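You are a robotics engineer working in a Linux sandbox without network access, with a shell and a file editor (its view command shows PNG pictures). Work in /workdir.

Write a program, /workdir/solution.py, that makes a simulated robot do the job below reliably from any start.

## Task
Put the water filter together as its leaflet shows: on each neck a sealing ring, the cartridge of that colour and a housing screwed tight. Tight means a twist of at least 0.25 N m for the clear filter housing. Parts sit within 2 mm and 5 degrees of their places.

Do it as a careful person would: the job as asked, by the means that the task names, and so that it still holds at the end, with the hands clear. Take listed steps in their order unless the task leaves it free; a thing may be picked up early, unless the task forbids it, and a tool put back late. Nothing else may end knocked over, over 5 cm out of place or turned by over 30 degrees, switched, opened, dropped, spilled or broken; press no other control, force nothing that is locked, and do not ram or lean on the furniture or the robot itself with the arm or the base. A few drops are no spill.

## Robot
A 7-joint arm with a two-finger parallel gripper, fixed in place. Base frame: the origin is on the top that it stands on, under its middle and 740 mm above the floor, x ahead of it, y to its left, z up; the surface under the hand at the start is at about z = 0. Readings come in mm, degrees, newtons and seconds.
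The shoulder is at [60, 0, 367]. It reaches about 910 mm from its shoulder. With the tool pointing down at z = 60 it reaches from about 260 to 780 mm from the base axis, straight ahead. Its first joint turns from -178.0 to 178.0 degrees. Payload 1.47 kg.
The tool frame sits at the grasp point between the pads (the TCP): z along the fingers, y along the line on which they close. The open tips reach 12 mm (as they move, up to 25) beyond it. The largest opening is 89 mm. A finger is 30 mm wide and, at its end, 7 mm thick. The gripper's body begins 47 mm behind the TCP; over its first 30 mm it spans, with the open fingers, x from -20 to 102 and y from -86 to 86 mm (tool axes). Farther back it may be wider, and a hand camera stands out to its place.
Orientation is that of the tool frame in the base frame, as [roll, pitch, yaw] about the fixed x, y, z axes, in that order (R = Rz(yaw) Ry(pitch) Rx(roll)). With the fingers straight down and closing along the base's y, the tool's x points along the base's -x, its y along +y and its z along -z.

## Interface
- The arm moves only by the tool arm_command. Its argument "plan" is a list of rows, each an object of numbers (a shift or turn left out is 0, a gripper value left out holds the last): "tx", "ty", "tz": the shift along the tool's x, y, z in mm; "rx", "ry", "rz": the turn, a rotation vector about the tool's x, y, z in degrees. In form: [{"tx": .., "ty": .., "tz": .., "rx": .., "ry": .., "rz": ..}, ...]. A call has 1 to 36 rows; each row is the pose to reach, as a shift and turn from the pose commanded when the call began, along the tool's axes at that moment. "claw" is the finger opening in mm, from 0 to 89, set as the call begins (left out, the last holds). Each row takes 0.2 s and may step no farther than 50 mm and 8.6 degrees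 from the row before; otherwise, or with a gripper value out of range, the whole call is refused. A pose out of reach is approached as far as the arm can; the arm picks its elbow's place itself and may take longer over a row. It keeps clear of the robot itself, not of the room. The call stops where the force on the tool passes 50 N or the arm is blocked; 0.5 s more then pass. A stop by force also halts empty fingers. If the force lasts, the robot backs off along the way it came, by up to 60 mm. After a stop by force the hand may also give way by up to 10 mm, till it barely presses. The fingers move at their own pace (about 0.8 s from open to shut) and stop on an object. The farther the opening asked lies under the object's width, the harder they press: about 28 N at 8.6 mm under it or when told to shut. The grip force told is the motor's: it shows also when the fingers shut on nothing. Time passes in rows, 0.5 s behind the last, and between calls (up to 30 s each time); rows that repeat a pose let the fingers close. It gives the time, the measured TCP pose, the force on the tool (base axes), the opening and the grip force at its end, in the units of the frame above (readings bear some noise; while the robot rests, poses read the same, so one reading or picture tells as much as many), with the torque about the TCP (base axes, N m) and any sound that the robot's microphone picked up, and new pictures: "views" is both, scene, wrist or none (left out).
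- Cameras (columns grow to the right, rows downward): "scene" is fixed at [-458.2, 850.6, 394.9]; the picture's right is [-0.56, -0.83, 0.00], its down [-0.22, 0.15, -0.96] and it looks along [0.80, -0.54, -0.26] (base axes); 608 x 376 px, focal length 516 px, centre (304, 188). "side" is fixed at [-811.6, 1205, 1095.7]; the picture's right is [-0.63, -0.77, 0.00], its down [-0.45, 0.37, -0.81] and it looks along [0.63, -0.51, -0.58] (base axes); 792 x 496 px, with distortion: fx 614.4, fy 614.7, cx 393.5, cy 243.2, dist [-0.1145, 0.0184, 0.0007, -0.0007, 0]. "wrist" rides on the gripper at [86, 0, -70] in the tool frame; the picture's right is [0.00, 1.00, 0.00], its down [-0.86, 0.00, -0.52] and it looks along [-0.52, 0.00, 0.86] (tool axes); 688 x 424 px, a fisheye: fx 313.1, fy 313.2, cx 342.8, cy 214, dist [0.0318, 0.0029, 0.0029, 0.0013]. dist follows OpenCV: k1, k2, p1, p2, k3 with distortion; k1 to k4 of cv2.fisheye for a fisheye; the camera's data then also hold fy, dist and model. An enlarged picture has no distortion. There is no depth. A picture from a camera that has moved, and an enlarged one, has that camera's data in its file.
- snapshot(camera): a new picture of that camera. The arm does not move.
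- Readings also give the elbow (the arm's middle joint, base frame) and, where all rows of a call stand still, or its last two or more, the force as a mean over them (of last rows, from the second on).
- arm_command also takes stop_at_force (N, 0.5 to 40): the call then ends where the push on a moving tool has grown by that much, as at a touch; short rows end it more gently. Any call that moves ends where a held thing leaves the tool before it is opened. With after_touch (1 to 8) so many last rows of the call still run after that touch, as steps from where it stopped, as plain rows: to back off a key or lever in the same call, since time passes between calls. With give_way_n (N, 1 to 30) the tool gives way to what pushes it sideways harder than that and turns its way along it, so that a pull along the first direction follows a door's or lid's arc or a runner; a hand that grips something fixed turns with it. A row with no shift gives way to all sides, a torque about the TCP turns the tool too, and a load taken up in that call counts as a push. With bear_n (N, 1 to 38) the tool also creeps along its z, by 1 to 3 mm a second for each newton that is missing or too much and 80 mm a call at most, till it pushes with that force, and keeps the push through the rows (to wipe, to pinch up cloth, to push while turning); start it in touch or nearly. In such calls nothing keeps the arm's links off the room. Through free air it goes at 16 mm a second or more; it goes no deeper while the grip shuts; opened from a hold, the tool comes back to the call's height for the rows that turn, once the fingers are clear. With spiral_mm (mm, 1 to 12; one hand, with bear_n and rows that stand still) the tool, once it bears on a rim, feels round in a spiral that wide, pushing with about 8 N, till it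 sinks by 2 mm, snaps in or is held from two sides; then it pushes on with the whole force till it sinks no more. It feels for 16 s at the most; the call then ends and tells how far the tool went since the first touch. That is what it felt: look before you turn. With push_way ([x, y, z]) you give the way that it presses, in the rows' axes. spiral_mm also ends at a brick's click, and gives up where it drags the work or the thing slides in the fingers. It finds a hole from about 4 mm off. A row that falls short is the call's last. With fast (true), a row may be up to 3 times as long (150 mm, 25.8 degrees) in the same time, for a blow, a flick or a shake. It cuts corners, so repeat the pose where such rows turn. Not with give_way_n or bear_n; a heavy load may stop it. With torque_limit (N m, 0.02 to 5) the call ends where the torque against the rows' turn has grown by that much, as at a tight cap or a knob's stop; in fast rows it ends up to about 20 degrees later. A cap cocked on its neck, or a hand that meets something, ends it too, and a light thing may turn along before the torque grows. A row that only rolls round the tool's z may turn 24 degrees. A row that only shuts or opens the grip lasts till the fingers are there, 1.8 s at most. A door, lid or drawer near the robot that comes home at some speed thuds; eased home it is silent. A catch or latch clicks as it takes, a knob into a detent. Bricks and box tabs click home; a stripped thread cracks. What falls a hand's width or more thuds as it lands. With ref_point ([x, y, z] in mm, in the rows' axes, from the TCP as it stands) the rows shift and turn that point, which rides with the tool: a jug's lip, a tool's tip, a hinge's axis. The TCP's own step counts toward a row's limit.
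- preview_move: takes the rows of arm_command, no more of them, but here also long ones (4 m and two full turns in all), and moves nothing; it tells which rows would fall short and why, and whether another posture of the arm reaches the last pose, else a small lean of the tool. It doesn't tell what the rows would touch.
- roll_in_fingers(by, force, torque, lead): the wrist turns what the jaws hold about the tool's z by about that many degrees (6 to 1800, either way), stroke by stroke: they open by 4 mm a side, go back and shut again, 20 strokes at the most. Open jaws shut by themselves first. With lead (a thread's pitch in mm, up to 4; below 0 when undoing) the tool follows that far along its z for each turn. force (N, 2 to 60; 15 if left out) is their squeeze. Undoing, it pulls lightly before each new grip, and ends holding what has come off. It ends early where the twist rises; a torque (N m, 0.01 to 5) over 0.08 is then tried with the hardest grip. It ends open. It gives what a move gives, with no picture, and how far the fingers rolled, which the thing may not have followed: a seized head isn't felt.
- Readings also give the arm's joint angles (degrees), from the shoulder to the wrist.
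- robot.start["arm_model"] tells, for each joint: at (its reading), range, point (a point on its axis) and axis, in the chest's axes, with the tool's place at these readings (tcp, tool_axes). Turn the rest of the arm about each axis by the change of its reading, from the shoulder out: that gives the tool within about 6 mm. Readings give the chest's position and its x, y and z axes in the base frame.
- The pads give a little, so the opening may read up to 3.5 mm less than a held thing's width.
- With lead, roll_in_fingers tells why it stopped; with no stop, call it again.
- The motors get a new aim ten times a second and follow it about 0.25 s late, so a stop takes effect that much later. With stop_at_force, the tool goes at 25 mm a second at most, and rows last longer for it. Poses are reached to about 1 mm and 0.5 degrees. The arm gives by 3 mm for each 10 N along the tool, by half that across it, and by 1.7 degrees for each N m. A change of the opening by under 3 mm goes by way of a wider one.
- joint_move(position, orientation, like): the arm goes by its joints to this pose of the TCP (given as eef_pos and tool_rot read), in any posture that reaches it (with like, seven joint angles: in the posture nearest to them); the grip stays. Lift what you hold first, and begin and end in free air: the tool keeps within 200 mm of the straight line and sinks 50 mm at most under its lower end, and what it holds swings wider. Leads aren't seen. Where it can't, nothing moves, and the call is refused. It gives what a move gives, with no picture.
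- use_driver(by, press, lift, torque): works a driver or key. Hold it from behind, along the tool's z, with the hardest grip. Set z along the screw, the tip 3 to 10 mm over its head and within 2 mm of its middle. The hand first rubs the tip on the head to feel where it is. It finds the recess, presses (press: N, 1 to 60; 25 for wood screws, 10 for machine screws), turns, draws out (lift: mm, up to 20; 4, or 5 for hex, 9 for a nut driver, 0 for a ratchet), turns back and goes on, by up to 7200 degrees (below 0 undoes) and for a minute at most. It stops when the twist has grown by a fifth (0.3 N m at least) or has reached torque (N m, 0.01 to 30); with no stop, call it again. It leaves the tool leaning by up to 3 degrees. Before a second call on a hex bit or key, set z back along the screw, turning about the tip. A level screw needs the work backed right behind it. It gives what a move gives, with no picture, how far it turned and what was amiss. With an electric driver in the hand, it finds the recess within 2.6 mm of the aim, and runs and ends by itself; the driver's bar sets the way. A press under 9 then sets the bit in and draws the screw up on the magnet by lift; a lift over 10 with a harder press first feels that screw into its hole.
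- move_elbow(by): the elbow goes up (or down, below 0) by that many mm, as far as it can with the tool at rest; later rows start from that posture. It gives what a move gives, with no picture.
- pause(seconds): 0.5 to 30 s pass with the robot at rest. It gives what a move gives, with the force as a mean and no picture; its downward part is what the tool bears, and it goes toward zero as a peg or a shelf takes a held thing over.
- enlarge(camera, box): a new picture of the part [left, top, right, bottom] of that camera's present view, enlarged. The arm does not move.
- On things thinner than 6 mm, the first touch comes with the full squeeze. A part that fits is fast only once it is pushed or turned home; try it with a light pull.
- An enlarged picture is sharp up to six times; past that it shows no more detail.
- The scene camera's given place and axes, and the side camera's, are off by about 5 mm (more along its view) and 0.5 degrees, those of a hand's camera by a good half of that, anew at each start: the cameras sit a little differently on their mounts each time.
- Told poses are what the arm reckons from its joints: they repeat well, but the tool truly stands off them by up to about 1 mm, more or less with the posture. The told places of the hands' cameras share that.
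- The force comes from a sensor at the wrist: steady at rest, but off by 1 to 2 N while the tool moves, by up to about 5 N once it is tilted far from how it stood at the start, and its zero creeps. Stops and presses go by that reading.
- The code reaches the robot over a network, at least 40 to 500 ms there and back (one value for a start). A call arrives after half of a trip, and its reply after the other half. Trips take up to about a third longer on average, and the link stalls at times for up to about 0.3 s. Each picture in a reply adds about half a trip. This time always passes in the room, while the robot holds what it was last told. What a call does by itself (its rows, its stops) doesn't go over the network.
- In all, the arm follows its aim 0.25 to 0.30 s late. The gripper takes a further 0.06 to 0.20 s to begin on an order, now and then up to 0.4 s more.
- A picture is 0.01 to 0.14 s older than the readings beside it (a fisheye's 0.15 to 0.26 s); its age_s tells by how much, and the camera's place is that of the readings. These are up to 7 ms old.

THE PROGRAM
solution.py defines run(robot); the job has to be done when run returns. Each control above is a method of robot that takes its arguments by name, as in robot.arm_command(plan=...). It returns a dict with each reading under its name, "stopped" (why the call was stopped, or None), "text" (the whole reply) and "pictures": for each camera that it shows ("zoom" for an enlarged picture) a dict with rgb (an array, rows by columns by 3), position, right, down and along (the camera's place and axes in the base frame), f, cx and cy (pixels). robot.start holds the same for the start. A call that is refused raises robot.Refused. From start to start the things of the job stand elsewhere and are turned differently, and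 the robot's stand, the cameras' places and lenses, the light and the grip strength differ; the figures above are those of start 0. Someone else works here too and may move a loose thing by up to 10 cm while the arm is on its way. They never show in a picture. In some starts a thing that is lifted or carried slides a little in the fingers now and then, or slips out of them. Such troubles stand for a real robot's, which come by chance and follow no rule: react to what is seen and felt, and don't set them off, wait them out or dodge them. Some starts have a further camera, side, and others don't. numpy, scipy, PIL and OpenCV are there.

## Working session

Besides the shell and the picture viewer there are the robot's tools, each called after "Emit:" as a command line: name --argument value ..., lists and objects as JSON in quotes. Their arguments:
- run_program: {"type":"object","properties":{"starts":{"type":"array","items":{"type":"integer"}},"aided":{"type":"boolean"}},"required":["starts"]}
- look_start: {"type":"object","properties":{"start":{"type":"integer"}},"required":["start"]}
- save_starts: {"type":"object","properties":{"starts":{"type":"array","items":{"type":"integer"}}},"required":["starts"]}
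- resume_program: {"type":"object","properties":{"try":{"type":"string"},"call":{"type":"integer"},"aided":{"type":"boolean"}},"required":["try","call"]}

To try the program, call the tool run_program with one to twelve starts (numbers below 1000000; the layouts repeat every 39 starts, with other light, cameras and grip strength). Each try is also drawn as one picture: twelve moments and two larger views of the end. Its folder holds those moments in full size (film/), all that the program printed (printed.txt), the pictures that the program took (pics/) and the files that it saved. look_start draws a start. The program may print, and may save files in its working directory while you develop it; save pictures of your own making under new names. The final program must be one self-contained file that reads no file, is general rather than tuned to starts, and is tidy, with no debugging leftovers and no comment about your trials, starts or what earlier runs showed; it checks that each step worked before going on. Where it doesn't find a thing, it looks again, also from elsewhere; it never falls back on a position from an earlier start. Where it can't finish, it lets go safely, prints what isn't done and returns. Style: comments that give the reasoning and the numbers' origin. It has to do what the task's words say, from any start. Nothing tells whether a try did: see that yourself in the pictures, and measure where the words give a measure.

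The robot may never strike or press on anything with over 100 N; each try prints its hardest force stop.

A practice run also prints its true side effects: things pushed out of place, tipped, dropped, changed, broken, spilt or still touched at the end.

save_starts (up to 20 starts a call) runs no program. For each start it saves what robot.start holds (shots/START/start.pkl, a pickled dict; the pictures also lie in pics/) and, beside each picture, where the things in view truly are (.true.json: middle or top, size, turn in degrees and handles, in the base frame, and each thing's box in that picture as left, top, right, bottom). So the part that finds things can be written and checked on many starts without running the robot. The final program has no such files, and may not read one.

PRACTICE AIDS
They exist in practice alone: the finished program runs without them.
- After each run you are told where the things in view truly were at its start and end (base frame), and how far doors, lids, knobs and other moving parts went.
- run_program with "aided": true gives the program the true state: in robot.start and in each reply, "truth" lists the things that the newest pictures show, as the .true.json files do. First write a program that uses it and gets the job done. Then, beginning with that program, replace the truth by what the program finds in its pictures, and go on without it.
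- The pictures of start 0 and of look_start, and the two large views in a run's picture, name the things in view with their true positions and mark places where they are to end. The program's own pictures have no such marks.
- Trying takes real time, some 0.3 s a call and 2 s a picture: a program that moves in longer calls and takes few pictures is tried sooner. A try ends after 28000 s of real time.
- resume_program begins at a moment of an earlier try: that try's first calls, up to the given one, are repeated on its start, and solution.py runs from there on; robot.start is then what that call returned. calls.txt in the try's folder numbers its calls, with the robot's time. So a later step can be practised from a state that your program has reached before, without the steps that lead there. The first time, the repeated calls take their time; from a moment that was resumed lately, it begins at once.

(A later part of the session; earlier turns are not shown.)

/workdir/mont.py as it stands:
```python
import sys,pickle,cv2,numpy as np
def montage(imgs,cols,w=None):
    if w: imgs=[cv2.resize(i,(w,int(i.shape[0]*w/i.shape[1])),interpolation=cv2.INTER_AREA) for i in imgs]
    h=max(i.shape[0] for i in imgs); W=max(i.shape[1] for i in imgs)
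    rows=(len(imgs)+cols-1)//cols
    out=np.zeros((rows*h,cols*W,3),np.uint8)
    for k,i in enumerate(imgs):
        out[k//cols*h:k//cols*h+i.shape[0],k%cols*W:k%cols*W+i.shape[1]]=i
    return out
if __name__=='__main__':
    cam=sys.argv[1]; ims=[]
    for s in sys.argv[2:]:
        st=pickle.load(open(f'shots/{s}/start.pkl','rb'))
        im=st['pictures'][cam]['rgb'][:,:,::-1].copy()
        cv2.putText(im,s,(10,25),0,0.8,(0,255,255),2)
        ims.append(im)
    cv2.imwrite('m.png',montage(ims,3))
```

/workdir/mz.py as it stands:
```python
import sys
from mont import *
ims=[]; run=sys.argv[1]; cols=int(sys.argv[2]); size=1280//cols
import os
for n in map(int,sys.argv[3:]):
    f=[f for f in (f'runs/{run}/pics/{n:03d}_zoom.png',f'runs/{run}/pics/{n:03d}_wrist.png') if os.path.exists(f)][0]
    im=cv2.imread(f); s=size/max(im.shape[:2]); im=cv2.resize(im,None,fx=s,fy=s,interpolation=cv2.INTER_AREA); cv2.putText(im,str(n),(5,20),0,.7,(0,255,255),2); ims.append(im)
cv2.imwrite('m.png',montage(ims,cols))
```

Emit:
run_program --starts '[196,200,202,204,207,209,216,219,221,223,228,231]'

```text
start 196: the program ran to its end; ended at 1333 s after 667 calls; force stops 0; side effects: none; picture: runs/049_start196/film.png
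truly, at the start (base frame, mm): red sealing ring middle [399.0, 139.0, 22.0], turned 45.0 degrees; white filter cartridge middle [281.0, -237.0, 52.0], turned -157.0 degrees; red sealing ring middle [466.0, 71.0, 22.0], turned 45.0 degrees; black filter cartridge middle [385.0, -141.0, 52.0], turned -175.0 degrees; red sealing ring middle [533.0, 4.0, 22.0], turned 45.0 degrees; orange filter cartridge middle [83.0, -292.0, 52.0], turned 29.0 degrees; clear filter housing middle [472.0, 177.0, 63.0], turned -47.0 degrees; clear filter housing middle [778.0, 57.0, 26.0], turned 107.0 degrees; clear filter housing middle [445.0, -31.0, 63.0], turned 72.0 degrees; filter base middle [257.0, -44.0, 79.0], turned -135.0 degrees; green parts board middle [314.0, -81.0, 10.0], turned -135.0 degrees
truly, at the end (base frame, mm): red sealing ring middle [341.0, 32.0, 42.0], turned 90.0 degrees; white filter cartridge middle [342.0, 32.0, 80.0], turned -20.0 degrees; red sealing ring middle [282.0, -28.0, 42.0], turned 180.0 degrees; black filter cartridge middle [282.0, -28.0, 80.0], turned 73.0 degrees; red sealing ring middle [222.0, -88.0, 42.0], turned -17.0 degrees; orange filter cartridge middle [221.0, -88.0, 80.0], turned 54.0 degrees; clear filter housing middle [282.0, -28.0, 95.0], turned 35.0 degrees; clear filter housing middle [222.0, -88.0, 95.0], turned 68.0 degrees; clear filter housing middle [342.0, 32.0, 95.0], turned -112.0 degrees; filter base middle [257.0, -45.0, 79.0], turned -135.0 degrees; green parts board middle [314.0, -81.0, 10.0], turned -135.0 degrees; filter leaflet middle [500.0, -289.0, 133.0], turned -134.0 degrees
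Looking again, because the housing is no longer where it was
The filter is put together.

start 200: the program ran to its end; ended at 946 s after 462 calls; force stops 0; side effects: none; picture: runs/049_start200/film.png
truly, at the start (base frame, mm): red sealing ring middle [530.0, -184.0, 22.0], turned 0.0 degrees; white filter cartridge middle [72.0, -486.0, 16.0], turned 0.0 degrees; red sealing ring middle [530.0, -279.0, 22.0], turned 0.0 degrees; black filter cartridge middle [278.0, -331.0, 52.0], turned -85.0 degrees; red sealing ring middle [530.0, -374.0, 22.0], turned 0.0 degrees; orange filter cartridge middle [346.0, -356.0, 52.0], turned 126.0 degrees; clear filter housing middle [610.0, -197.0, 63.0], turned -37.0 degrees; clear filter housing middle [644.0, -279.0, 63.0], turned 159.0 degrees; clear filter housing middle [752.0, -460.0, 25.0], turned -123.0 degrees; filter base middle [300.0, -213.0, 79.0], turned -180.0 degrees; green parts board middle [315.0, -279.0, 10.0], turned -180.0 degrees; filter leaflet middle [374.0, -556.0, 133.0], turned -176.0 degrees
truly, at the end (base frame, mm): red sealing ring middle [416.0, -219.0, 42.0], turned -180.0 degrees; white filter cartridge middle [415.0, -219.0, 80.0], turned 179.0 degrees; red sealing ring middle [330.0, -219.0, 42.0], turned 179.0 degrees; black filter cartridge middle [330.0, -219.0, 80.0], turned 77.0 degrees; red sealing ring middle [245.0, -219.0, 42.0], turned 118.0 degrees; orange filter cartridge middle [245.0, -219.0, 80.0], turned -48.0 degrees; clear filter housing middle [415.0, -219.0, 95.0], turned 108.0 degrees; clear filter housing middle [330.0, -219.0, 95.0], turned -46.0 degrees; clear filter housing middle [245.0, -219.0, 95.0], turned 11.0 degrees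; filter base middle [300.0, -213.0, 79.0], turned 180.0 degrees; green parts board middle [315.0, -279.0, 10.0], turned 180.0 degrees; filter leaflet middle [374.0, -556.0, 133.0], turned -176.0 degrees
The filter is put together.

start 202: the program ran to its end; ended at 1646 s after 754 calls; force stops 0; side effects: none; picture: runs/049_start202/film.png
truly, at the start (base frame, mm): red sealing ring middle [328.0, 68.0, 22.0], turned 45.0 degrees; white filter cartridge middle [-110.0, -303.0, 52.0], turned 81.0 degrees; red sealing ring middle [395.0, 1.0, 22.0], turned 45.0 degrees; black filter cartridge middle [140.0, -453.0, 52.0], turned -84.0 degrees; red sealing ring middle [462.0, -67.0, 22.0], turned 45.0 degrees; orange filter cartridge middle [25.0, -448.0, 52.0], turned 3.0 degrees; clear filter housing middle [337.0, 261.0, 26.0], turned -135.0 degrees; clear filter housing middle [580.0, -68.0, 51.0], turned -115.0 degrees; clear filter housing middle [356.0, -134.0, 63.0], turned -109.0 degrees; red napkin middle [595.0, 225.0, 15.0], its own corners [[657.0, 217.0, 1.0], [659.0, 142.0, 1.0], [492.0, 189.0, 6.0], [610.0, 355.0, 1.0]], 35% lying open
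truly, at the end (base frame, mm): red sealing ring middle [263.0, -30.0, 42.0], turned -120.0 degrees; white filter cartridge middle [264.0, -30.0, 80.0], turned 67.0 degrees; red sealing ring middle [204.0, -91.0, 42.0], turned -17.0 degrees; black filter cartridge middle [204.0, -91.0, 80.0], turned 161.0 degrees; red sealing ring middle [144.0, -152.0, 42.0], turned 91.0 degrees; orange filter cartridge middle [144.0, -151.0, 80.0], turned 23.0 degrees; clear filter housing middle [144.0, -151.0, 95.0], turned 140.0 degrees; clear filter housing middle [204.0, -91.0, 95.0], turned -104.0 degrees; clear filter housing middle [263.0, -30.0, 95.0], turned -2.0 degrees; filter base middle [179.0, -108.0, 79.0], turned -134.0 degrees; green parts board middle [243.0, -151.0, 10.0], turned -135.0 degrees; filter leaflet middle [436.0, -342.0, 133.0], turned -137.0 degrees
Looking again, because the housing is no longer where it was
The filter is put together.

start 204: the program ran to its end; ended at 887 s after 399 calls; force stops 0; side effects: none; picture: runs/049_start204/film.png
truly, at the start (base frame, mm): red sealing ring middle [530.0, -184.0, 22.0], turned 0.0 degrees; white filter cartridge middle [117.0, -399.0, 52.0], turned 98.0 degrees; red sealing ring middle [530.0, -279.0, 22.0], turned 0.0 degrees; black filter cartridge middle [-51.0, -296.0, 52.0], turned -53.0 degrees; red sealing ring middle [530.0, -374.0, 22.0], turned 0.0 degrees; orange filter cartridge middle [301.0, -332.0, 52.0], turned 76.0 degrees; clear filter housing middle [654.0, -521.0, 26.0], turned 8.0 degrees; clear filter housing middle [652.0, -297.0, 63.0], turned 168.0 degrees; clear filter housing middle [461.0, -310.0, 63.0], turned 0.0 degrees; filter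 leaflet middle [298.0, -558.0, 133.0], turned 176.0 degrees; green parts board middle [315.0, -279.0, 10.0], turned -180.0 degrees; filter base middle [300.0, -213.0, 79.0], turned -180.0 degrees
truly, at the end (base frame, mm): red sealing ring middle [415.0, -219.0, 42.0], turned 180.0 degrees; white filter cartridge middle [415.0, -218.0, 80.0], turned -45.0 degrees; red sealing ring middle [329.0, -218.0, 42.0], turned -179.0 degrees; black filter cartridge middle [330.0, -219.0, 80.0], turned 102.0 degrees; red sealing ring middle [246.0, -219.0, 42.0], turned -180.0 degrees; orange filter cartridge middle [245.0, -219.0, 80.0], turned -95.0 degrees; clear filter housing middle [245.0, -219.0, 95.0], turned -49.0 degrees; clear filter housing middle [330.0, -219.0, 95.0], turned -40.0 degrees; clear filter housing middle [415.0, -219.0, 95.0], turned 160.0 degrees; filter base middle [300.0, -213.0, 79.0], turned -180.0 degrees; green parts board middle [315.0, -279.0, 10.0], turned 180.0 degrees; filter leaflet middle [298.0, -558.0, 133.0], turned 176.0 degrees
The filter is put together.

start 207: the program ran to its end; ended at 1191 s after 749 calls; force stops 0; side effects: none; picture: runs/049_start207/film.png
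truly, at the start (base frame, mm): red sealing ring middle [293.0, 32.0, 22.0], turned 45.0 degrees; white filter cartridge middle [172.0, -343.0, 52.0], turned -85.0 degrees; red sealing ring middle [360.0, -35.0, 22.0], turned 45.0 degrees; black filter cartridge middle [-38.0, -377.0, 52.0], turned -146.0 degrees; red sealing ring middle [427.0, -102.0, 22.0], turned 45.0 degrees; orange filter cartridge middle [105.0, -462.0, 52.0], turned 69.0 degrees; clear filter housing middle [483.0, -36.0, 63.0], turned 75.0 degrees; clear filter housing middle [390.0, 61.0, 63.0], turned -141.0 degrees; clear filter housing middle [310.0, 181.0, 51.0], turned -15.0 degrees; red napkin middle [560.0, 189.0, 15.0], its own corners [[622.0, 182.0, 1.0], [623.0, 106.0, 1.0], [456.0, 153.0, 6.0], [575.0, 319.0, 1.0]], 35% lying open; filter base middle [151.0, -150.0, 79.0], turned -135.0 degrees; green parts board middle [208.0, -187.0, 10.0], turned -135.0 degrees
truly, at the end (base frame, mm): red sealing ring middle [236.0, -73.0, 42.0], turned -59.0 degrees; white filter cartridge middle [172.0, -343.0, 52.0], turned -85.0 degrees; red sealing ring middle [176.0, -133.0, 42.0], turned -31.0 degrees; black filter cartridge middle [-38.0, -377.0, 52.0], turned -146.0 degrees; red sealing ring middle [153.0, -111.0, 51.0], turned 92.0 degrees; orange filter cartridge middle [105.0, -462.0, 52.0], turned 69.0 degrees; clear filter housing middle [483.0, -36.0, 63.0], turned 75.0 degrees; clear filter housing middle [390.0, 61.0, 63.0], turned -141.0 degrees; clear filter housing middle [310.0, 181.0, 51.0], turned -15.0 degrees; filter base middle [151.0, -150.0, 79.0], turned -135.0 degrees; green parts board middle [208.0, -187.0, 10.0], turned -135.0 degrees; filter leaflet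 middle [368.0, -406.0, 133.0], turned -136.0 degrees
Looking again, because the ring slipped out of the fingers
Looking again, because the ring is not where it was seen
Looking again, because there is no way to grip the ring
Looking again, because the ring is not where it was seen
Looking again, because the ring is not where it was seen
Looking again, because the ring is not where it was seen
Looking again, because the ring is not where it was seen
Looking again, because there is no way to grip the ring
Not done: the cartridge of neck 1 from the inlet
Not done: the housing of neck 1 from the inlet
Not done: the cartridge of neck 2 from the inlet
Not done: the housing of neck 2 from the inlet
Not done: the ring of neck 3 from the inlet
Not done: the cartridge of neck 3 from the inlet
Not done: the housing of neck 3 from the inlet

start 209: the program ran to its end; ended at 896 s after 516 calls; force stops 0; side effects: none; picture: runs/049_start209/film.png
truly, at the start (base frame, mm): red sealing ring middle [530.0, -184.0, 22.0], turned 0.0 degrees; white filter cartridge middle [-24.0, -168.0, 52.0], turned 52.0 degrees; red sealing ring middle [530.0, -279.0, 22.0], turned 0.0 degrees; black filter cartridge middle [77.0, -377.0, 52.0], turned -19.0 degrees; red sealing ring middle [530.0, -374.0, 22.0], turned 0.0 degrees; orange filter cartridge middle [165.0, -335.0, 52.0], turned 102.0 degrees; clear filter housing middle [630.0, -306.0, 63.0], turned -10.0 degrees; clear filter housing middle [627.0, -522.0, 26.0], turned 2.0 degrees; clear filter housing middle [376.0, -394.0, 63.0], turned 93.0 degrees; filter base middle [300.0, -213.0, 79.0], turned -180.0 degrees; green parts board middle [315.0, -279.0, 10.0], turned -180.0 degrees
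truly, at the end (base frame, mm): red sealing ring middle [415.0, -220.0, 42.0], turned 0.0 degrees; white filter cartridge middle [415.0, -219.0, 80.0], turned -73.0 degrees; red sealing ring middle [330.0, -219.0, 42.0], turned 178.0 degrees; black filter cartridge middle [330.0, -219.0, 80.0], turned -156.0 degrees; red sealing ring middle [245.0, -219.0, 42.0], turned 149.0 degrees; orange filter cartridge middle [244.0, -219.0, 80.0], turned -50.0 degrees; clear filter housing middle [329.0, -219.0, 95.0], turned 124.0 degrees; clear filter housing middle [244.0, -219.0, 95.0], turned 65.0 degrees; clear filter housing middle [414.0, -219.0, 95.0], turned -88.0 degrees; filter base middle [300.0, -213.0, 79.0], turned 180.0 degrees; green parts board middle [315.0, -279.0, 10.0], turned 180.0 degrees; filter leaflet middle [339.0, -551.0, 133.0], turned -178.0 degrees
The filter is put together.

start 216: the program ran to its end; ended at 1563 s after 766 calls; force stops 0; side effects: none; picture: runs/049_start216/film.png
truly, at the start (base frame, mm): red sealing ring middle [230.0, -184.0, 22.0], turned 0.0 degrees; white filter cartridge middle [-249.0, -424.0, 52.0], turned 67.0 degrees; red sealing ring middle [230.0, -279.0, 22.0], turned 0.0 degrees; black filter cartridge middle [-259.0, -304.0, 52.0], turned 171.0 degrees; red sealing ring middle [230.0, -374.0, 22.0], turned 0.0 degrees; orange filter cartridge middle [-170.0, -300.0, 52.0], turned -136.0 degrees; clear filter housing middle [298.0, -89.0, 51.0], turned -169.0 degrees; clear filter housing middle [326.0, -472.0, 51.0], turned 33.0 degrees; clear filter housing middle [97.0, -343.0, 63.0], turned 125.0 degrees; filter leaflet middle [3.0, -558.0, 133.0], turned -178.0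 degrees; green parts board middle [15.0, -279.0, 10.0], turned -180.0 degrees; filter base middle [0.0, -213.0, 79.0], turned -180.0 degrees
truly, at the end (base frame, mm): red sealing ring middle [115.0, -215.0, 42.0], turned -66.0 degrees; white filter cartridge middle [116.0, -214.0, 80.0], turned -92.0 degrees; red sealing ring middle [31.0, -216.0, 42.0], turned 135.0 degrees; black filter cartridge middle [31.0, -216.0, 80.0], turned -83.0 degrees; red sealing ring middle [-54.0, -218.0, 42.0], turned -119.0 degrees; orange filter cartridge middle [-54.0, -218.0, 80.0], turned -19.0 degrees; clear filter housing middle [31.0, -216.0, 95.0], turned -51.0 degrees; clear filter housing middle [-54.0, -218.0, 95.0], turned 157.0 degrees; clear filter housing middle [116.0, -214.0, 95.0], turned 5.0 degrees; filter base middle [1.0, -210.0, 79.0], turned -179.0 degrees; green parts board middle [15.0, -279.0, 10.0], turned 180.0 degrees; filter leaflet middle [3.0, -558.0, 133.0], turned -178.0 degrees
Looking again, because the black cartridge slipped out of the fingers
Looking again, because the orange cartridge slipped out of the fingers
The filter is put together.

start 219: the program ran to its end; ended at 981 s after 696 calls; force stops 0; side effects: none; picture: runs/049_start219/film.png
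truly, at the start (base frame, mm): red sealing ring middle [399.0, 139.0, 22.0], turned 45.0 degrees; white filter cartridge middle [54.0, -415.0, 16.0], turned 142.0 degrees; red sealing ring middle [466.0, 71.0, 22.0], turned 45.0 degrees; black filter cartridge middle [325.0, -137.0, 52.0], turned 86.0 degrees; red sealing ring middle [533.0, 4.0, 22.0], turned 45.0 degrees; orange filter cartridge middle [250.0, -285.0, 52.0], turned -93.0 degrees; clear filter housing middle [428.0, 209.0, 63.0], turned 135.0 degrees; clear filter housing middle [327.0, 201.0, 51.0], turned -84.0 degrees; clear filter housing middle [684.0, 31.0, 51.0], turned 33.0 degrees; red napkin middle [666.0, 295.0, 15.0], its own corners [[728.0, 288.0, 1.0], [729.0, 213.0, 1.0], [562.0, 259.0, 6.0], [681.0, 425.0, 1.0]], 35% lying open
truly, at the end (base frame, mm): red sealing ring middle [343.0, 33.0, 42.0], turned -151.0 degrees; white filter cartridge middle [54.0, -415.0, 16.0], turned 142.0 degrees; red sealing ring middle [491.0, 67.0, 19.0], turned -137.0 degrees; black filter cartridge middle [325.0, -137.0, 52.0], turned 86.0 degrees; red sealing ring middle [495.0, 46.0, 21.0], turned 18.0 degrees; orange filter cartridge middle [250.0, -285.0, 52.0], turned -93.0 degrees; clear filter housing middle [428.0, 209.0, 63.0], turned 135.0 degrees; clear filter housing middle [327.0, 201.0, 51.0], turned -84.0 degrees; clear filter housing middle [684.0, 31.0, 51.0], turned 33.0 degrees; red napkin middle [666.0, 295.0, 15.0], its own corners [[728.0, 288.0, 1.0], [729.0, 213.0, 1.0], [562.0, 259.0, 6.0], [681.0, 425.0, 1.0]], 35% lying open
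Looking again, because the ring slipped out of the fingers
Looking again, because the fingers missed the ring
Looking again, because the ring is not where it was seen
Looking again, because OpenCV(4.12.0) /io/opencv/modules/imgproc/src/imgwarp.cpp:1703: error: (-215:Assertion failed) !_map1.empty() in function 'remap'

Looking again, because the fingers met something on the way to the ring
Looking again, because the fingers missed the ring
Looking again, because the ring is not where it was seen
Looking again, because the ring is not where it was seen
Not done: the cartridge of neck 1 from the inlet
Not done: the housing of neck 1 from the inlet
Not done: the ring of neck 2 from the inlet
Not done: the cartridge of neck 2 from the inlet
Not done: the housing of neck 2 from the inlet
Not done: the ring of neck 3 from the inlet
Not done: the cartridge of neck 3 from the inlet
Not done: the housing of neck 3 from the inlet

start 221: the program ran to its end; ended at 1748 s after 878 calls; force stops 0; side effects: none; picture: runs/049_start221/film.png
truly, at the start (base frame, mm): red sealing ring middle [363.0, 103.0, 22.0], turned 45.0 degrees; white filter cartridge middle [122.0, -307.0, 52.0], turned -170.0 degrees; red sealing ring middle [431.0, 36.0, 22.0], turned 45.0 degrees; black filter cartridge middle [221.0, -308.0, 52.0], turned 143.0 degrees; red sealing ring middle [498.0, -31.0, 22.0], turned 45.0 degrees; orange filter cartridge middle [28.0, -474.0, 16.0], turned -41.0 degrees; clear filter housing middle [320.0, 257.0, 25.0], turned 43.0 degrees; clear filter housing middle [472.0, 130.0, 63.0], turned -105.0 degrees; clear filter housing middle [364.0, -158.0, 63.0], turned 112.0 degrees; red napkin middle [631.0, 260.0, 15.0], its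 own corners [[693.0, 252.0, 1.0], [694.0, 177.0, 1.0], [527.0, 224.0, 6.0], [645.0, 390.0, 1.0]], 35% lying open
truly, at the end (base frame, mm): red sealing ring middle [301.0, 4.0, 42.0], turned 2.0 degrees; white filter cartridge middle [301.0, 5.0, 80.0], turned -69.0 degrees; red sealing ring middle [242.0, -56.0, 42.0], turned 100.0 degrees; black filter cartridge middle [242.0, -56.0, 80.0], turned 71.0 degrees; red sealing ring middle [182.0, -116.0, 42.0], turned 135.0 degrees; orange filter cartridge middle [183.0, -117.0, 80.0], turned -100.0 degrees; clear filter housing middle [182.0, -117.0, 95.0], turned -58.0 degrees; clear filter housing middle [242.0, -56.0, 95.0], turned -106.0 degrees; clear filter housing middle [301.0, 5.0, 95.0], turned 166.0 degrees; filter base middle [217.0, -73.0, 79.0], turned -134.0 degrees; green parts board middle [279.0, -116.0, 10.0], turned -135.0 degrees; filter leaflet middle [482.0, -316.0, 133.0], turned -133.0 degrees
Looking again, because the ring has turned in the fingers
Looking again, because the ring is no longer where it was
The filter is put together.

start 223: the program ran to its end; ended at 1118 s after 508 calls; force stops 0; side effects: none; picture: runs/049_start223/film.png
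truly, at the start (base frame, mm): red sealing ring middle [530.0, -184.0, 22.0], turned 0.0 degrees; white filter cartridge middle [-34.0, -343.0, 52.0], turned -14.0 degrees; red sealing ring middle [530.0, -279.0, 22.0], turned 0.0 degrees; black filter cartridge middle [103.0, -314.0, 52.0], turned -17.0 degrees; red sealing ring middle [530.0, -374.0, 22.0], turned 0.0 degrees; orange filter cartridge middle [1.0, -240.0, 52.0], turned -175.0 degrees; clear filter housing middle [664.0, -91.0, 51.0], turned 3.0 degrees; clear filter housing middle [768.0, -473.0, 25.0], turned -117.0 degrees; clear filter housing middle [618.0, -426.0, 63.0], turned -25.0 degrees
truly, at the end (base frame, mm): red sealing ring middle [415.0, -219.0, 42.0], turned -166.0 degrees; white filter cartridge middle [415.0, -219.0, 80.0], turned -174.0 degrees; red sealing ring middle [331.0, -219.0, 42.0], turned -135.0 degrees; black filter cartridge middle [330.0, -220.0, 80.0], turned 125.0 degrees; red sealing ring middle [246.0, -219.0, 42.0], turned 179.0 degrees; orange filter cartridge middle [245.0, -220.0, 80.0], turned -87.0 degrees; clear filter housing middle [415.0, -219.0, 95.0], turned 136.0 degrees; clear filter housing middle [245.0, -219.0, 95.0], turned -76.0 degrees; clear filter housing middle [330.0, -219.0, 95.0], turned 105.0 degrees; filter base middle [300.0, -213.0, 79.0], turned -180.0 degrees; green parts board middle [315.0, -279.0, 10.0], turned 180.0 degrees; filter leaflet middle [310.0, -572.0, 133.0], turned -180.0 degrees
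Looking again, because the housing is no longer where it was
The filter is put together.

start 228: the program ran to its end; ended at 1136 s after 599 calls; force stops 0; side effects: none; picture: runs/049_start228/film.png
truly, at the start (base frame, mm): red sealing ring middle [530.0, -184.0, 22.0], turned 0.0 degrees; white filter cartridge middle [67.0, -295.0, 52.0], turned 103.0 degrees; red sealing ring middle [530.0, -279.0, 22.0], turned 0.0 degrees; black filter cartridge middle [247.0, -392.0, 52.0], turned 83.0 degrees; red sealing ring middle [530.0, -374.0, 22.0], turned 0.0 degrees; orange filter cartridge middle [-86.0, -228.0, 40.0], turned 122.0 degrees; clear filter housing middle [566.0, -93.0, 51.0], turned 117.0 degrees; clear filter housing middle [460.0, -314.0, 63.0], turned 102.0 degrees; clear filter housing middle [663.0, -533.0, 25.0], turned 178.0 degrees
truly, at the end (base frame, mm): red sealing ring middle [415.0, -219.0, 42.0], turned -178.0 degrees; white filter cartridge middle [415.0, -219.0, 80.0], turned -34.0 degrees; red sealing ring middle [330.0, -218.0, 42.0], turned -179.0 degrees; black filter cartridge middle [330.0, -219.0, 80.0], turned -78.0 degrees; red sealing ring middle [246.0, -219.0, 42.0], turned 161.0 degrees; orange filter cartridge middle [245.0, -219.0, 80.0], turned -179.0 degrees; clear filter housing middle [330.0, -219.0, 95.0], turned -102.0 degrees; clear filter housing middle [415.0, -219.0, 95.0], turned -92.0 degrees; clear filter housing middle [245.0, -218.0, 95.0], turned -72.0 degrees; filter base middle [300.0, -213.0, 79.0], turned 180.0 degrees; green parts board middle [315.0, -279.0, 10.0], turned 180.0 degrees; filter leaflet middle [260.0, -560.0, 133.0], turned 178.0 degrees
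Looking again, because the orange cartridge does not go onto its neck
Looking again, because the orange cartridge slipped out of the fingers
The filter is put together.

start 231: the program ran to its end; ended at 1157 s after 786 calls; force stops 0; side effects: filter seal0 is still touched; picture: runs/049_start231/film.png
truly, at the start (base frame, mm): red sealing ring middle [184.0, 330.0, 22.0], turned 90.0 degrees; white filter cartridge middle [390.0, -43.0, 52.0], turned 109.0 degrees; red sealing ring middle [279.0, 330.0, 22.0], turned 90.0 degrees; black filter cartridge middle [321.0, -61.0, 52.0], turned 118.0 degrees; red sealing ring middle [374.0, 330.0, 22.0], turned 90.0 degrees; orange filter cartridge middle [360.0, -252.0, 52.0], turned 108.0 degrees; clear filter housing middle [45.0, 435.0, 25.0], turned 94.0 degrees; clear filter housing middle [396.0, 244.0, 63.0], turned 63.0 degrees; clear filter housing middle [222.0, 419.0, 63.0], turned -86.0 degrees; filter base middle [213.0, 100.0, 79.0], turned -90.0 degrees; green parts board middle [279.0, 115.0, 10.0], turned -90.0 degrees; filter leaflet middle [544.0, 115.0, 133.0], turned -90.0 degrees; red napkin middle [262.0, 630.0, 15.0], its own corners [[311.0, 668.0, 1.0], [365.0, 616.0, 1.0], [214.0, 531.0, 6.0], [180.0, 732.0, 1.0]], 35% lying open
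truly, at the end (base frame, mm): red sealing ring middle [26.0, 191.0, 102.0], turned -48.0 degrees; white filter cartridge middle [390.0, -43.0, 52.0], turned 109.0 degrees; red sealing ring middle [219.0, 214.0, 42.0], turned 60.0 degrees; black filter cartridge middle [321.0, -61.0, 52.0], turned 118.0 degrees; red sealing ring middle [516.0, -222.0, 2.0], turned -129.0 degrees; orange filter cartridge middle [360.0, -252.0, 52.0], turned 108.0 degrees; clear filter housing middle [45.0, 435.0, 25.0], turned 94.0 degrees; clear filter housing middle [396.0, 244.0, 63.0], turned 63.0 degrees; clear filter housing middle [222.0, 419.0, 63.0], turned -86.0 degrees; red napkin middle [262.0, 630.0, 15.0], its own corners [[311.0, 668.0, 1.0], [365.0, 616.0, 1.0], [214.0, 531.0, 6.0], [180.0, 732.0, 1.0]], 35% lying open
Looking again, because the ring slipped out of the fingers
Looking again, because the ring has turned in the fingers
Looking again, because the ring is not where it was seen
Looking again, because the ring is not where it was seen
Looking again, because the ring is not where it was seen
Looking again, because the ring is not where it was seen
Looking again, because the ring is not where it was seen
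Looking again, because the ring is not where it was seen
Looking again, because the ring is not where it was seen
Not done: the cartridge of neck 1 from the inlet
Not done: the housing of neck 1 from the inlet
Not done: the ring of neck 2 from the inlet
Not done: the cartridge of neck 2 from the inlet
Not done: the housing of neck 2 from the inlet
Not done: the ring of neck 3 from the inlet
Not done: the cartridge of neck 3 from the inlet
Not done: the housing of neck 3 from the inlet
```

```bash
cd /workdir; for r in 207 219 231; do echo == $r; ls runs/049_start$r/pics | grep png | tr '\n' ' ' | sed 's/.png//g; s/_wrist/w/g; s/_zoom/z/g' | cut -c1-900; echo; done; head -5 runs/049_start231/calls.txt; grep -v "arm_command$\|enlarge$\|snapshot$\|preview_move$" runs/049_start231/calls.txt | head -40
```

```text
== 207
000_scene 000_side 000w 005w 008w 012w 015w 019w 022w 033w 037w 041z 045z 049z 059z 063z 076z 096z 104z 108z 118z 122z 138z 146z 149z 161z 174z 183z 186z 191z 207z 222w 225w 228w 232w 235w 238w 241w 249w 252z 256z 259z 262w 266w 269w 272w 283w 286w 289w 293w 296z 299z 303z 306z 311w 320w 323w 326w 337w 340w 343w 346w 349w 352w 355w 358w 362w 365w 372w 375w 379z 382z 385z 388z 392z 399w 402w 405w 408w 419w 422w 425w 428w 431w 434w 438w 441w 449w 452w 455w 458w 462z 465z 468z 471z 474z 484w 487w 490w 493w 496w 499w 502w 505w 513w 516w 519w 522w 532w 535w 539w 542w 545z 548z 551z 559z 562z 567w 570w 573w 576w 579w 582w 585w 593w 596w 599w 602w 605w 615w 618w 621w 624w 628z 631z 634z 641z 644z 650w 653w 656w 659w 662w 665w 668w 675w 678w 681w 684w 687w 698w 701w 704w 707w 710z 713z 716z 724z 727z 732w 735w 738w 741w 744w 747w 750w 757w 760w 764w 767w 770w 780w 783w 786w 789w 792z 795z 798z 8

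== 219
000_scene 000_side 000w 005w 008w 012w 015w 019w 022w 026w 034w 045z 049z 053z 057z 060z 065z 074z 082z 086z 089z 093z 128w 131w 134w 138w 141w 144w 148w 155w 166z 169z 173z 177w 180w 183w 186w 190w 201w 204w 207w 216z 220z 224z 236w 240w 243w 246w 249w 259w 262w 265w 269w 272w 275w 278w 286w 290w 293w 296w 299z 303z 306z 309z 313z 318w 321w 329w 332w 335w 338w 341w 344w 347w 356w 359w 370w 373w 376w 379w 382w 385z 389z 392z 401z 404z 407z 410z 416w 419w 422w 425w 428w 431w 434w 437w 441w 449w 452w 462w 466w 469w 472w 475w 478z 481z 484z 488z 491z 495z 503w 506w 509w 513w 516w 527w 530w 533w 536w 539w 542w 546w 554w 557w 560w 563w 566z 569z 572z 576z 579z 583z 594w 597w 600w 604w 607w 610w 613w 616w 619w 627w 630w 640w 644w 647w 650w 653w 656z 659z 662z 666z 669z 674w 677w 680w 683w 686w 689w 692w 695w 698w 701w 704w 714w 717w 720w 723w 726w 729z 732z 735z 739z 742z 745z 748z 

== 231
000_scene 000_side 000w 005w 008w 012w 015w 019w 022w 026w 034w 045z 049z 053z 057z 060z 065z 088w 091w 095w 098w 102w 105w 108w 112w 115z 119z 123z 127w 130w 134w 137w 140w 151w 154w 157w 162z 165z 170z 182z 190z 193z 196z 200z 216z 220z 238w 241w 244w 248w 251w 254w 257w 260w 264z 267z 270z 274w 277w 280w 288w 291w 301w 304w 308w 318z 321z 324z 327z 333w 336w 339w 342w 345w 348w 351w 354w 358w 366w 369w 380w 383w 386w 389w 392w 395z 399z 402z 405z 408z 412z 415z 420w 423w 426w 429w 432w 435w 439w 442w 445w 448w 456w 467w 470w 473w 476w 479w 482z 485z 489z 492z 495z 498z 501z 507w 510w 513w 516w 519w 522w 525w 528w 531w 534w 543w 553w 556w 559w 562w 565w 569z 572z 575z 578z 581z 586w 589w 597w 600w 603w 606w 609w 612w 615w 623w 626w 637w 640w 643w 646w 649w 652z 655z 658z 662z 665z 668z 671z 676w 679w 682w 685w 688w 691w 694w 697w 701w 704w 712w 722w 725w 728w 731w 734w 737z 741z 744z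 7

1 1.2 s arm_command
2 1.4 s preview_move
3 5.5 s arm_command
4 5.7 s snapshot
5 6.0 s preview_move
25 26.8 s joint_move
26 27.9 s joint_move
32 34.9 s joint_move
33 36.6 s joint_move
34 38.2 s joint_move
35 39.9 s joint_move
61 86.2 s joint_move
66 92.1 s joint_move
67 93.9 s joint_move
68 95.7 s joint_move
120 164.6 s joint_move
121 166.5 s joint_move
122 168.7 s joint_move
123 171.2 s joint_move
149 220.6 s joint_move
150 222.1 s joint_move
176 269.2 s joint_move
177 270.9 s joint_move
178 272.9 s joint_move
179 274.6 s joint_move
194 297.1 s joint_move
195 298.6 s joint_move
196 300.2 s joint_move
197 301.7 s joint_move
198 303.9 s joint_move
244 373.9 s joint_move
245 375.4 s joint_move
254 383.9 s joint_move
255 385.8 s joint_move
256 387.7 s joint_move
257 389.4 s joint_move
258 391.1 s joint_move
270 415.9 s joint_move
271 418.4 s joint_move
272 420.3 s joint_move
273 421.8 s joint_move
317 471.8 s joint_move
318 473.5 s joint_move
319 475.1 s joint_move
328 485.7 s joint_move
```

View /workdir/runs/049_start231/film.png

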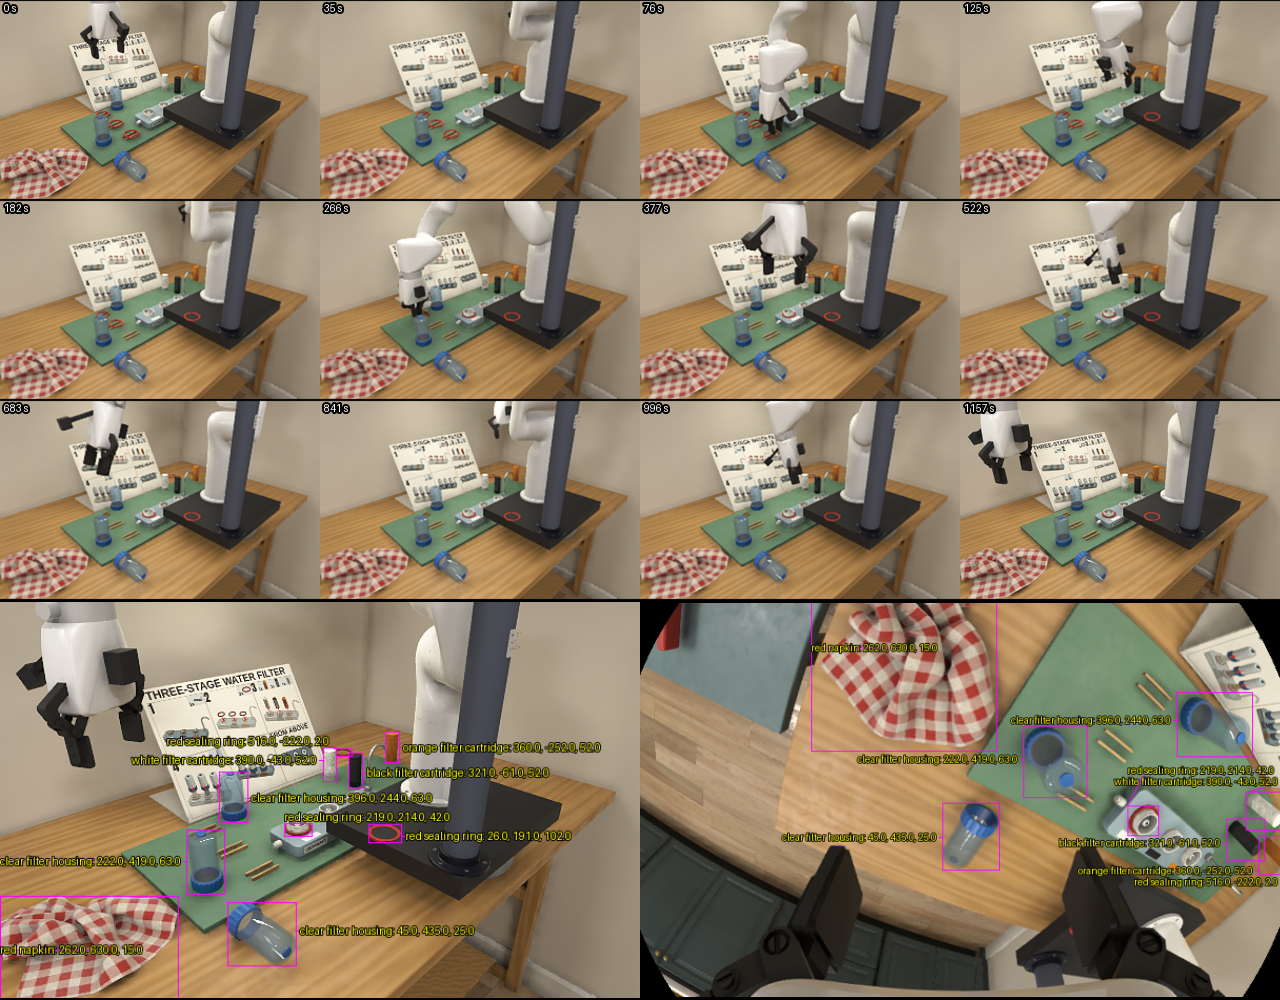

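```bash
cd /workdir && cat src/5_find.py | sed -n 95,273p
```

```text
                        grid((BODY_LOW[0] - 25, BODY_HIGH[0] + 25), (-35, -15, 5, 25), [DECK])])
    labels = np.vstack([grid(x + np.linspace(-16, 16, 5), LABEL_Y + np.array([-3, 3]), [DECK]) for x in NECK_X])
    between = grid((-120, -50, -35, 35, 50, 120, 135, 150), (LABEL_Y, 0), [DECK])
    necks = np.vstack([circle(8) * NECK_OUTER + (x, 0, RIM - 3) for x in NECK_X])
    return [(deck, 0.5), (between, 0.5), (beside, -0.5), (labels, -0.3), (necks, -0.2)]


def leaflet_face(across, up):
    """Points of the leaflet's face, at mm across it and at shares of its height."""
    x, share = grid(across, up).T
    return np.c_[x, share * LEAFLET_RUN, share * LEAFLET_HEIGHT]


def leaflet_pattern(_):
    across, up = np.linspace(-1, 1, 15) * (LEAFLET_HALF - 5), np.linspace(0.3, 0.9, 8)
    inside = np.vstack([leaflet_face(across, [0.02]), leaflet_face(across[[0, -1]], up)])
    beside = np.vstack([leaflet_face(across, [0.0]) - (0, 8, 0), leaflet_face(across[[0, -1]] * 1.05, up)])
    return [(leaflet_face(across, up), 0.4), (inside, 0.6), (beside, -0.6)]


class Evidence:
    """How much of one colour several pictures show at given points."""

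    def __init__(self, views, colour, masks=None, blur=0.0):
        self.views = views
        masks = masks or [view.free for view in views]
        self.maps = [np.dstack([view.likeness[colour] * mask, mask]).astype(np.float32) for view, mask in zip(views, masks)]
        if blur:
            self.maps = [cv2.GaussianBlur(image, (0, 0), blur) for image in self.maps]

    def share(self, points, widen):
        """The share of the pictures that show the colour within `widen` pixels of each point."""
        kernel = cv2.getStructuringElement(cv2.MORPH_ELLIPSE, (2 * widen + 1,) * 2)
        total = sum(view.sample(cv2.dilate(image, kernel), view.pixels(points)) for view, image in zip(self.views, self.maps))
        return total[..., 0] / (total[..., 1] + 0.7)

    def match(self, pattern, places, turns):
        """How well the pattern fits at each of many poses: near 1 at best, near 0 on anything even."""
        totals = 0
        for view, image in zip(self.views, self.maps):
            groups = pattern(np.einsum("nij,ni->nj", turns, view.pose.p - places))
            totals = totals + np.array([view.sample(image, view.pixels(points @ turns.transpose(0, 2, 1) + places[:, None])).mean(1)
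                                        for points, _ in groups])
        return np.array([weight for _, weight in groups]) @ (totals[..., 0] / (totals[..., 1] + 0.2))

    def search(self, pattern, start, shift, angle, rounds=7, count=300):
        """The best pose near `start` and its match, by random trials that close in on the best so far."""
        random = np.random.default_rng(0)
        places, turns, matches = start.p[None], start.rot[None], np.array([-9.0])
        for step in range(rounds):
            size = 0.6 ** step
            parents = random.integers(len(places), size=count * (3 if step == 0 else 1))
            moved = places[parents] + random.normal(size=(len(parents), 3)) * shift * size
            turned = Rotation.from_rotvec(random.normal(size=(len(parents), 3)) * angle * size, degrees=True).as_matrix() @ turns[parents]
            places, turns = np.vstack([places, moved]), np.vstack([turns, turned])
            matches = np.r_[matches, self.match(pattern, moved, turned)]
            best = np.argsort(-matches)[:max(3, 20 - 3 * step)]
            places, turns, matches = places[best], turns[best], matches[best]
        return Pose(places[0], turns[0]), matches[0]


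def table_points(board, step, heights):
    return board(grid(*(np.arange(-h, h, step) for h in TABLE_HALF), heights))


def find_base(views, board):
    evidence = Evidence(views, "deck", blur=1.5)
    points = table_points(board, 6.0, [DECK])
    points = points[(evidence.share(points, 1) > 0.55) & (board.local(points)[:, 0] > -450)]
    if len(points) < 100:
        return None
    middle = np.median(points, 0)
    along = bearing(np.linalg.svd(points - middle, full_matrices=False)[2][0])
    tries = [evidence.search(base_pattern, Pose.flat(*middle[:2], along + flip), (18, 18, 0), (0, 0, 6)) for flip in (0, 180)]
    base, match = max(tries, key=lambda found: found[1])
    return base if match > 0.45 else None


def find_leaflet(views, board):
    """The leaflet stands behind the board and faces it; the pose is at the middle of its lower edge."""
    start = board @ Pose((0, BOARD_HALF[1] + 40, 0))
    leaflet, match = Evidence(views, "white", blur=1.5).search(leaflet_pattern, start, (70, 70, 0), (0, 0, 5), rounds=9)
    return leaflet if match > 0.45 else None


def find_napkin(views, board):
    """The checked napkin is red and white close together; gives its middle and its radius."""
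    points = table_points(board, 8.0, [12.0])
    share = np.minimum(*(Evidence(views, colour).share(points, 6) for colour in ("ring", "white")))
    points = points[(share > 0.55) & (np.abs(board.local(points)[:, :2]) > BOARD_HALF - 10).any(1)]
    if len(points) < 60:
        return None
    middle = np.median(points, 0)
    reach = np.linalg.norm(points - middle, axis=1)
    return middle * (1, 1, 0), float(np.percentile(reach[reach < 160], 97))


def open_mask(view, room):
    """Leaves out what has the parts' colours: walls, the plate, the leaflet, the napkin, necks and labels."""
    mask = view.free.copy()
    if view.model:
        pixels = grid(np.arange(view.size[1]), np.arange(view.size[0]))[:, ::-1]
        mask *= (np.abs(room.board.local(view.on_level(pixels, 0))[:, :2]) < TABLE_HALF).all(1).reshape(mask.shape)
    view.paint(mask, grid(*(np.linspace(low - 8, high + 8, 6) for low, high in zip(PLATE_LOW, PLATE_HIGH))))
    if room.leaflet is not None:
        across = np.linspace(-1, 1, 12) * (LEAFLET_HALF + 4)
        view.paint(mask, room.leaflet(grid(across, (0, LEAFLET_DEPTH), [0])))
        for low in np.arange(0, 1, 0.25):
            view.paint(mask, room.leaflet(leaflet_face(across, [low, low + 0.26])))
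    if room.napkin is not None:
        view.paint(mask, room.napkin[0] + circle(16) * room.napkin[1] * 0.7)
    for x in NECK_X:
        view.paint(mask, room.base(circle(12) * NECK_OUTER + (x, 0, RIM - 3)))
        view.paint(mask, room.base(grid(x + LABEL_HALF[0] * np.array([-1, 1]), LABEL_Y + LABEL_HALF[1] * np.array([-1, 1]), [DECK])))
    return mask


def find_parts(views, masks, room, kind, wanted):
    """Up to `wanted` parts of a kind, in any pose, the clearest first."""
    evidence = Evidence(views, kind, masks, blur=1.0)
    points = table_points(room.board, 8.0, np.arange(6.0, 80, 12))
    points = points[(room.support_distance(points) > 0) & (room.fixture_distance(points) > 0)]
    shares = evidence.share(points, 4)
    points, shares = points[shares > 0.45], shares[shares > 0.45]
    found = []
    for _ in range(wanted + 6):
        if len(points) == 0 or sum(match > 0.6 for _, match in found) >= wanted:
            break
        # Among equally good points, the middle of the biggest cluster is the likeliest part.
        top = np.argsort(-shares)[:400]
        crowd = (np.linalg.norm(points[top, None] - points[top], axis=2) < 30).sum(1)
        seed = points[top[np.argmax(shares[top] * np.minimum(crowd, 40))]]
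        pose, match = search_part(evidence, room, kind, seed)
        if abs(room.support_distance(Part(kind, pose).outline_points()).min()) > 14:
            match = 0.0
        if match > 0.35 and all(np.linalg.norm(pose.p - other.pose.p) > 25 for other, _ in found):
            found.append((Part(kind, pose), match))
        keep = (np.linalg.norm(points - seed, axis=1) > 30) & (part_distance(points, Part(kind, pose)) > (25 if match > 0.35 else 0))
        points, shares = points[keep], shares[keep]
    # White and black things can't be told from the napkin's checks and their shadows.
    if room.napkin is not None and kind not in ("white", "black") and sum(match > 0.6 for _, match in found) < wanted:
        part, match = search_napkin(views, room, kind)
        if match > 0.55:
            found = [(part, match)] + [item for item in found if np.linalg.norm(item[0].pose.p - part.pose.p) > 25]
    return sorted(found, key=lambda item: -item[1])[:wanted]


def search_napkin(views, room, kind):
    """The best match for a part that may have fallen on the napkin. The checks have the parts' colours, so all of it is searched."""
    middle, radius = room.napkin
    evidence = Evidence(sorted(views, key=lambda view: np.linalg.norm(view.pixels(middle) - view.centre))[:4], kind, blur=1.0)
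    seeds = grid(*[np.arange(-radius, radius, 35)] * 2, [15])
    pose, match = max((search_part(evidence, room, kind, middle + seed) for seed in seeds if np.hypot(*seed[:2]) < radius), key=lambda item: item[1])
    return Part(kind, pose), match


def search_part(evidence, room, kind, seed):
    """The best pose of a part near a point of its colour: standing, lying or anything between."""
    radius, length = SIZE[kind]
    # The colour of a housing is at its collar, so its pose is searched about that.
    anchor = UP * (-43.0 if kind == "housing" else 0.0)

    def pattern(eyes):
        return [(points - anchor, weight) for points, weight in part_pattern(kind, eyes + anchor)]

    floor = room.floor(seed)[0]
    standing = Pose(np.r_[seed[:2], floor + length / 2] + anchor)
    lying = Pose.along(np.r_[seed[:2], floor + radius], heading(0))
    tries = [evidence.search(pattern, standing, (16, 16, 4), 0.0, rounds=4, count=80),
             evidence.search(pattern, lying, (14, 14, 2), (0, 0, 120), rounds=5, count=150)]
    if kind == "housing":
        other_way = Pose(tries[1][0].p, turn(UP * 180) @ tries[1][0].rot)
        tries.append(evidence.search(pattern, other_way, (3, 3, 1), (0, 0, 8), rounds=3, count=60))
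    pose, match = max(tries, key=lambda found: found[1])
    tries = [evidence.search(pattern, pose, 3.0, 4.0, rounds=4, count=80)]
    if match < 0.6:
        tries.append(evidence.search(pattern, Pose(seed), 14.0, 70.0, rounds=8, count=200))
    pose, match = max(tries, key=lambda found: found[1])
    return Pose.along(pose(-anchor), pose.z), match
```

```bash
cd /workdir && python3 mz.py 049_start219 4 89 93 166 169 216 220 224 299 306 309 389 392 404 488 576 666 && cp m.png m1.png; python3 mz.py 049_start207 4 207 252 256 259 303 306 379 388 392 471 474 559; for r in 231:55,75 219:66,100 207:176,200; do echo == $r; sed -n "${r#*:}p" runs/049_start${r%:*}/calls.txt | tr '\n' ';' | sed 's/arm_command/A/g; s/preview_move/p/g'; echo; done; cat t_slip.py | head -30; python3 t_slip.py 2>&1 | tail -30 | cut -c1-200
```

```text
== 231:55,75
55 71.3 s A;56 75.9 s A;57 77.0 s A;58 78.3 s A;59 81.1 s p;60 84.4 s A;61 86.2 s joint_move;62 86.4 s p;63 88.5 s A;64 89.2 s p;65 90.3 s A;66 92.1 s joint_move;67 93.9 s joint_move;68 95.7 s joint_move;69 95.9 s p;70 97.0 s A;71 98.7 s A;72 98.8 s snapshot;73 99.2 s p;74 101.7 s A;75 101.8 s snapshot;
== 219:66,100
66 89.5 s p;67 91.3 s A;68 91.5 s enlarge;69 91.8 s p;70 94.9 s A;71 95.0 s enlarge;72 95.3 s p;73 99.2 s A;74 99.3 s enlarge;75 99.9 s p;76 101.8 s A;77 102.0 s enlarge;78 103.2 s A;79 107.6 s A;80 108.7 s A;81 110.0 s A;82 112.8 s p;83 115.7 s A;84 117.3 s joint_move;85 119.2 s joint_move;86 120.6 s p;87 121.7 s A;88 123.3 s joint_move;89 124.8 s joint_move;90 126.2 s joint_move;91 126.4 s p;92 128.3 s A;93 129.0 s p;94 130.1 s A;95 131.8 s joint_move;96 133.6 s joint_move;97 135.5 s joint_move;98 135.6 s p;99 136.7 s A;100 138.3 s A;
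== 207:176,200
176 283.9 s p;177 286.1 s A;178 287.1 s p;179 288.3 s A;180 290.0 s joint_move;181 291.7 s joint_move;182 293.4 s joint_move;183 295.1 s joint_move;184 295.4 s p;185 296.6 s A;186 298.4 s A;187 298.6 s snapshot;188 299.1 s p;189 301.4 s A;190 301.7 s snapshot;191 302.1 s p;192 304.9 s A;193 305.2 s snapshot;194 305.7 s p;195 307.7 s A;196 308.0 s snapshot;197 308.8 s p;198 312.6 s A;199 312.9 s snapshot;200 313.6 s p;
import glob,re,numpy as np,collections
rows=[]
for f in sorted(glob.glob('runs/0[2-3]*_start*/log.txt')):
    L=open(f).read().split('\n'); kind=None
    for i,l in enumerate(L):
        m=re.search(r'>take \((\w+)@',l)
        if m: kind=m.group(1)
        if 'take  -> True' in l:
            t0=float(l.split()[1]); jm=0; out=None; zmax=0
            for k in L[i+1:]:
                if 'joint_move [' in k and 'REFUSED' not in k:
                    jm+=1; zmax=max(zmax,float(re.search(r'joint_move \[([^\]]*)\]',k).group(1).split()[2]))
                if 'slipped' in k: out='SLIP';break
                if 'has shifted' in k: out='SHIFT';break
                m=re.search(r'held \w+@\[([^\]]*)\]/\[([^\]]*)\] => \w+@\[([^\]]*)\]/\[([^\]]*)\]',k)
                if m:
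                    a,b,c,d=[np.array(x.split(),float) for x in m.groups()]
                    dd=c-a; ang=np.linalg.norm(d-b)
                    out='slid %s %.0f'%(dd.round(1),ang) if np.linalg.norm(dd)>2.2 or ang>4 else 'ok'; break
                if '!' in k: out='other';break
            rows.append((f.split('/')[1],kind,jm,float(k.split()[1])-t0 if k else 0,zmax,out))
C=collections.Counter()
T=collections.Counter()
for r in rows:
    k=(r[1] if r[1] in('ring','housing') else 'cart', r[2]>0)
    C[k+((r[5] or 'none').split()[0],)]+=1; T[k]+=r[3]
for k in sorted(C): print(k,C[k])
print(T)
for r in rows:
    if r[5]!='ok': print(r)
('038_start123', 'orange', 23, 86.0, 473.2, 'slid [-1.7  0.3  5.5] 3')
('038_start124', 'ring', 4, 19.0, 285.9, 'slid [-1.2  0.  -0.4] 5')
('038_start124', 'ring', 3, 12.0, 128.6, 'slid [ 0.2  0.7 -1.1] 6')
('038_start128', 'ring', 0, 7.0, 0, 'slid [-0.4  0.5 -0.7] 7')
('038_start128', 'ring', 0, 8.0, 0, 'slid [-0.2  0.6 -0.3] 5')
('038_start131', 'ring', 0, 8.0, 0, 'slid [ 0.1 -0.6 -0.3] 6')
('038_start131', 'black', 0, 5.0, 0, 'SLIP')
('038_start131', 'black', 4, 14.0, 230.3, 'slid [ 1.9  0.6 -1.4] 3')
('038_start131', 'black', 0, 10.0, 0, 'slid [-1.5 -0.5  1.9] 1')
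('038_start131', 'housing', 0, 11.0, 0, 'slid [ 2.1 -0.6  4.5] 0')
('038_start131', 'housing', 0, 8.0, 0, 'slid [-0.4  0.3  2.6] 1')
('038_start131', 'housing', 0, 7.0, 0, 'slid [9.1 0.4 7.2] 14')
('038_start134', 'ring', 0, 7.0, 0, 'slid [-0.9 -0.5 -1.7] 8')
('038_start134', 'ring', 0, 10.0, 0, 'slid [ 0.3 -0.9 -1. ] 6')
('038_start134', 'white', 0, 7.0, 0, 'slid [-2.5 -0.5  0.1] 1')
('038_start142', 'ring', 4, 18.0, 202.9, 'slid [-3.9  0.3 -6.2] 8')
('038_start142', 'ring', 2, 12.0, 204.0, 'SLIP')
('038_start142', 'ring', 4, 17.0, 380.1, 'SLIP')
('038_start142', 'ring', 4, 16.0, 503.3, 'SLIP')
('038_start143', 'ring', 7, 23.0, 324.3, 'slid [-8.1 -0.2 -0.6] 15')
('038_start143', 'ring', 4, 15.0, 245.1, 'SHIFT')
('038_start143', 'orange', 0, 6.0, 0, 'slid [-0.2  0.3  2. ] 4')
('038_start143', 'orange', 0, 11.0, 0, 'SLIP')
('038_start143', 'housing', 3, 16.0, 390.9, 'SHIFT')
('038_start143', 'housing', 3, 18.0, 418.9, 'slid [3.  0.1 6.5] 9')
('038_start143', 'housing', 9, 37.0, 518.0, 'slid [-2.7 -0.6  2.2] 0')
('038_start146', 'housing', 2, 15.0, 407.0, 'slid [-0.6  0.3  3.2] 1')
('038_start149', 'ring', 5, 17.0, 280.5, 'slid [-1.3 -0.2 -1.2] 6')
('038_start149', 'black', 0, 7.0, 0, 'slid [ 2.2  0.6 -1. ] 3')
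('038_start149', 'black', 7, 33.0, 484.6, 'slid [ 2.7 -0.2  0.1] 1')
```

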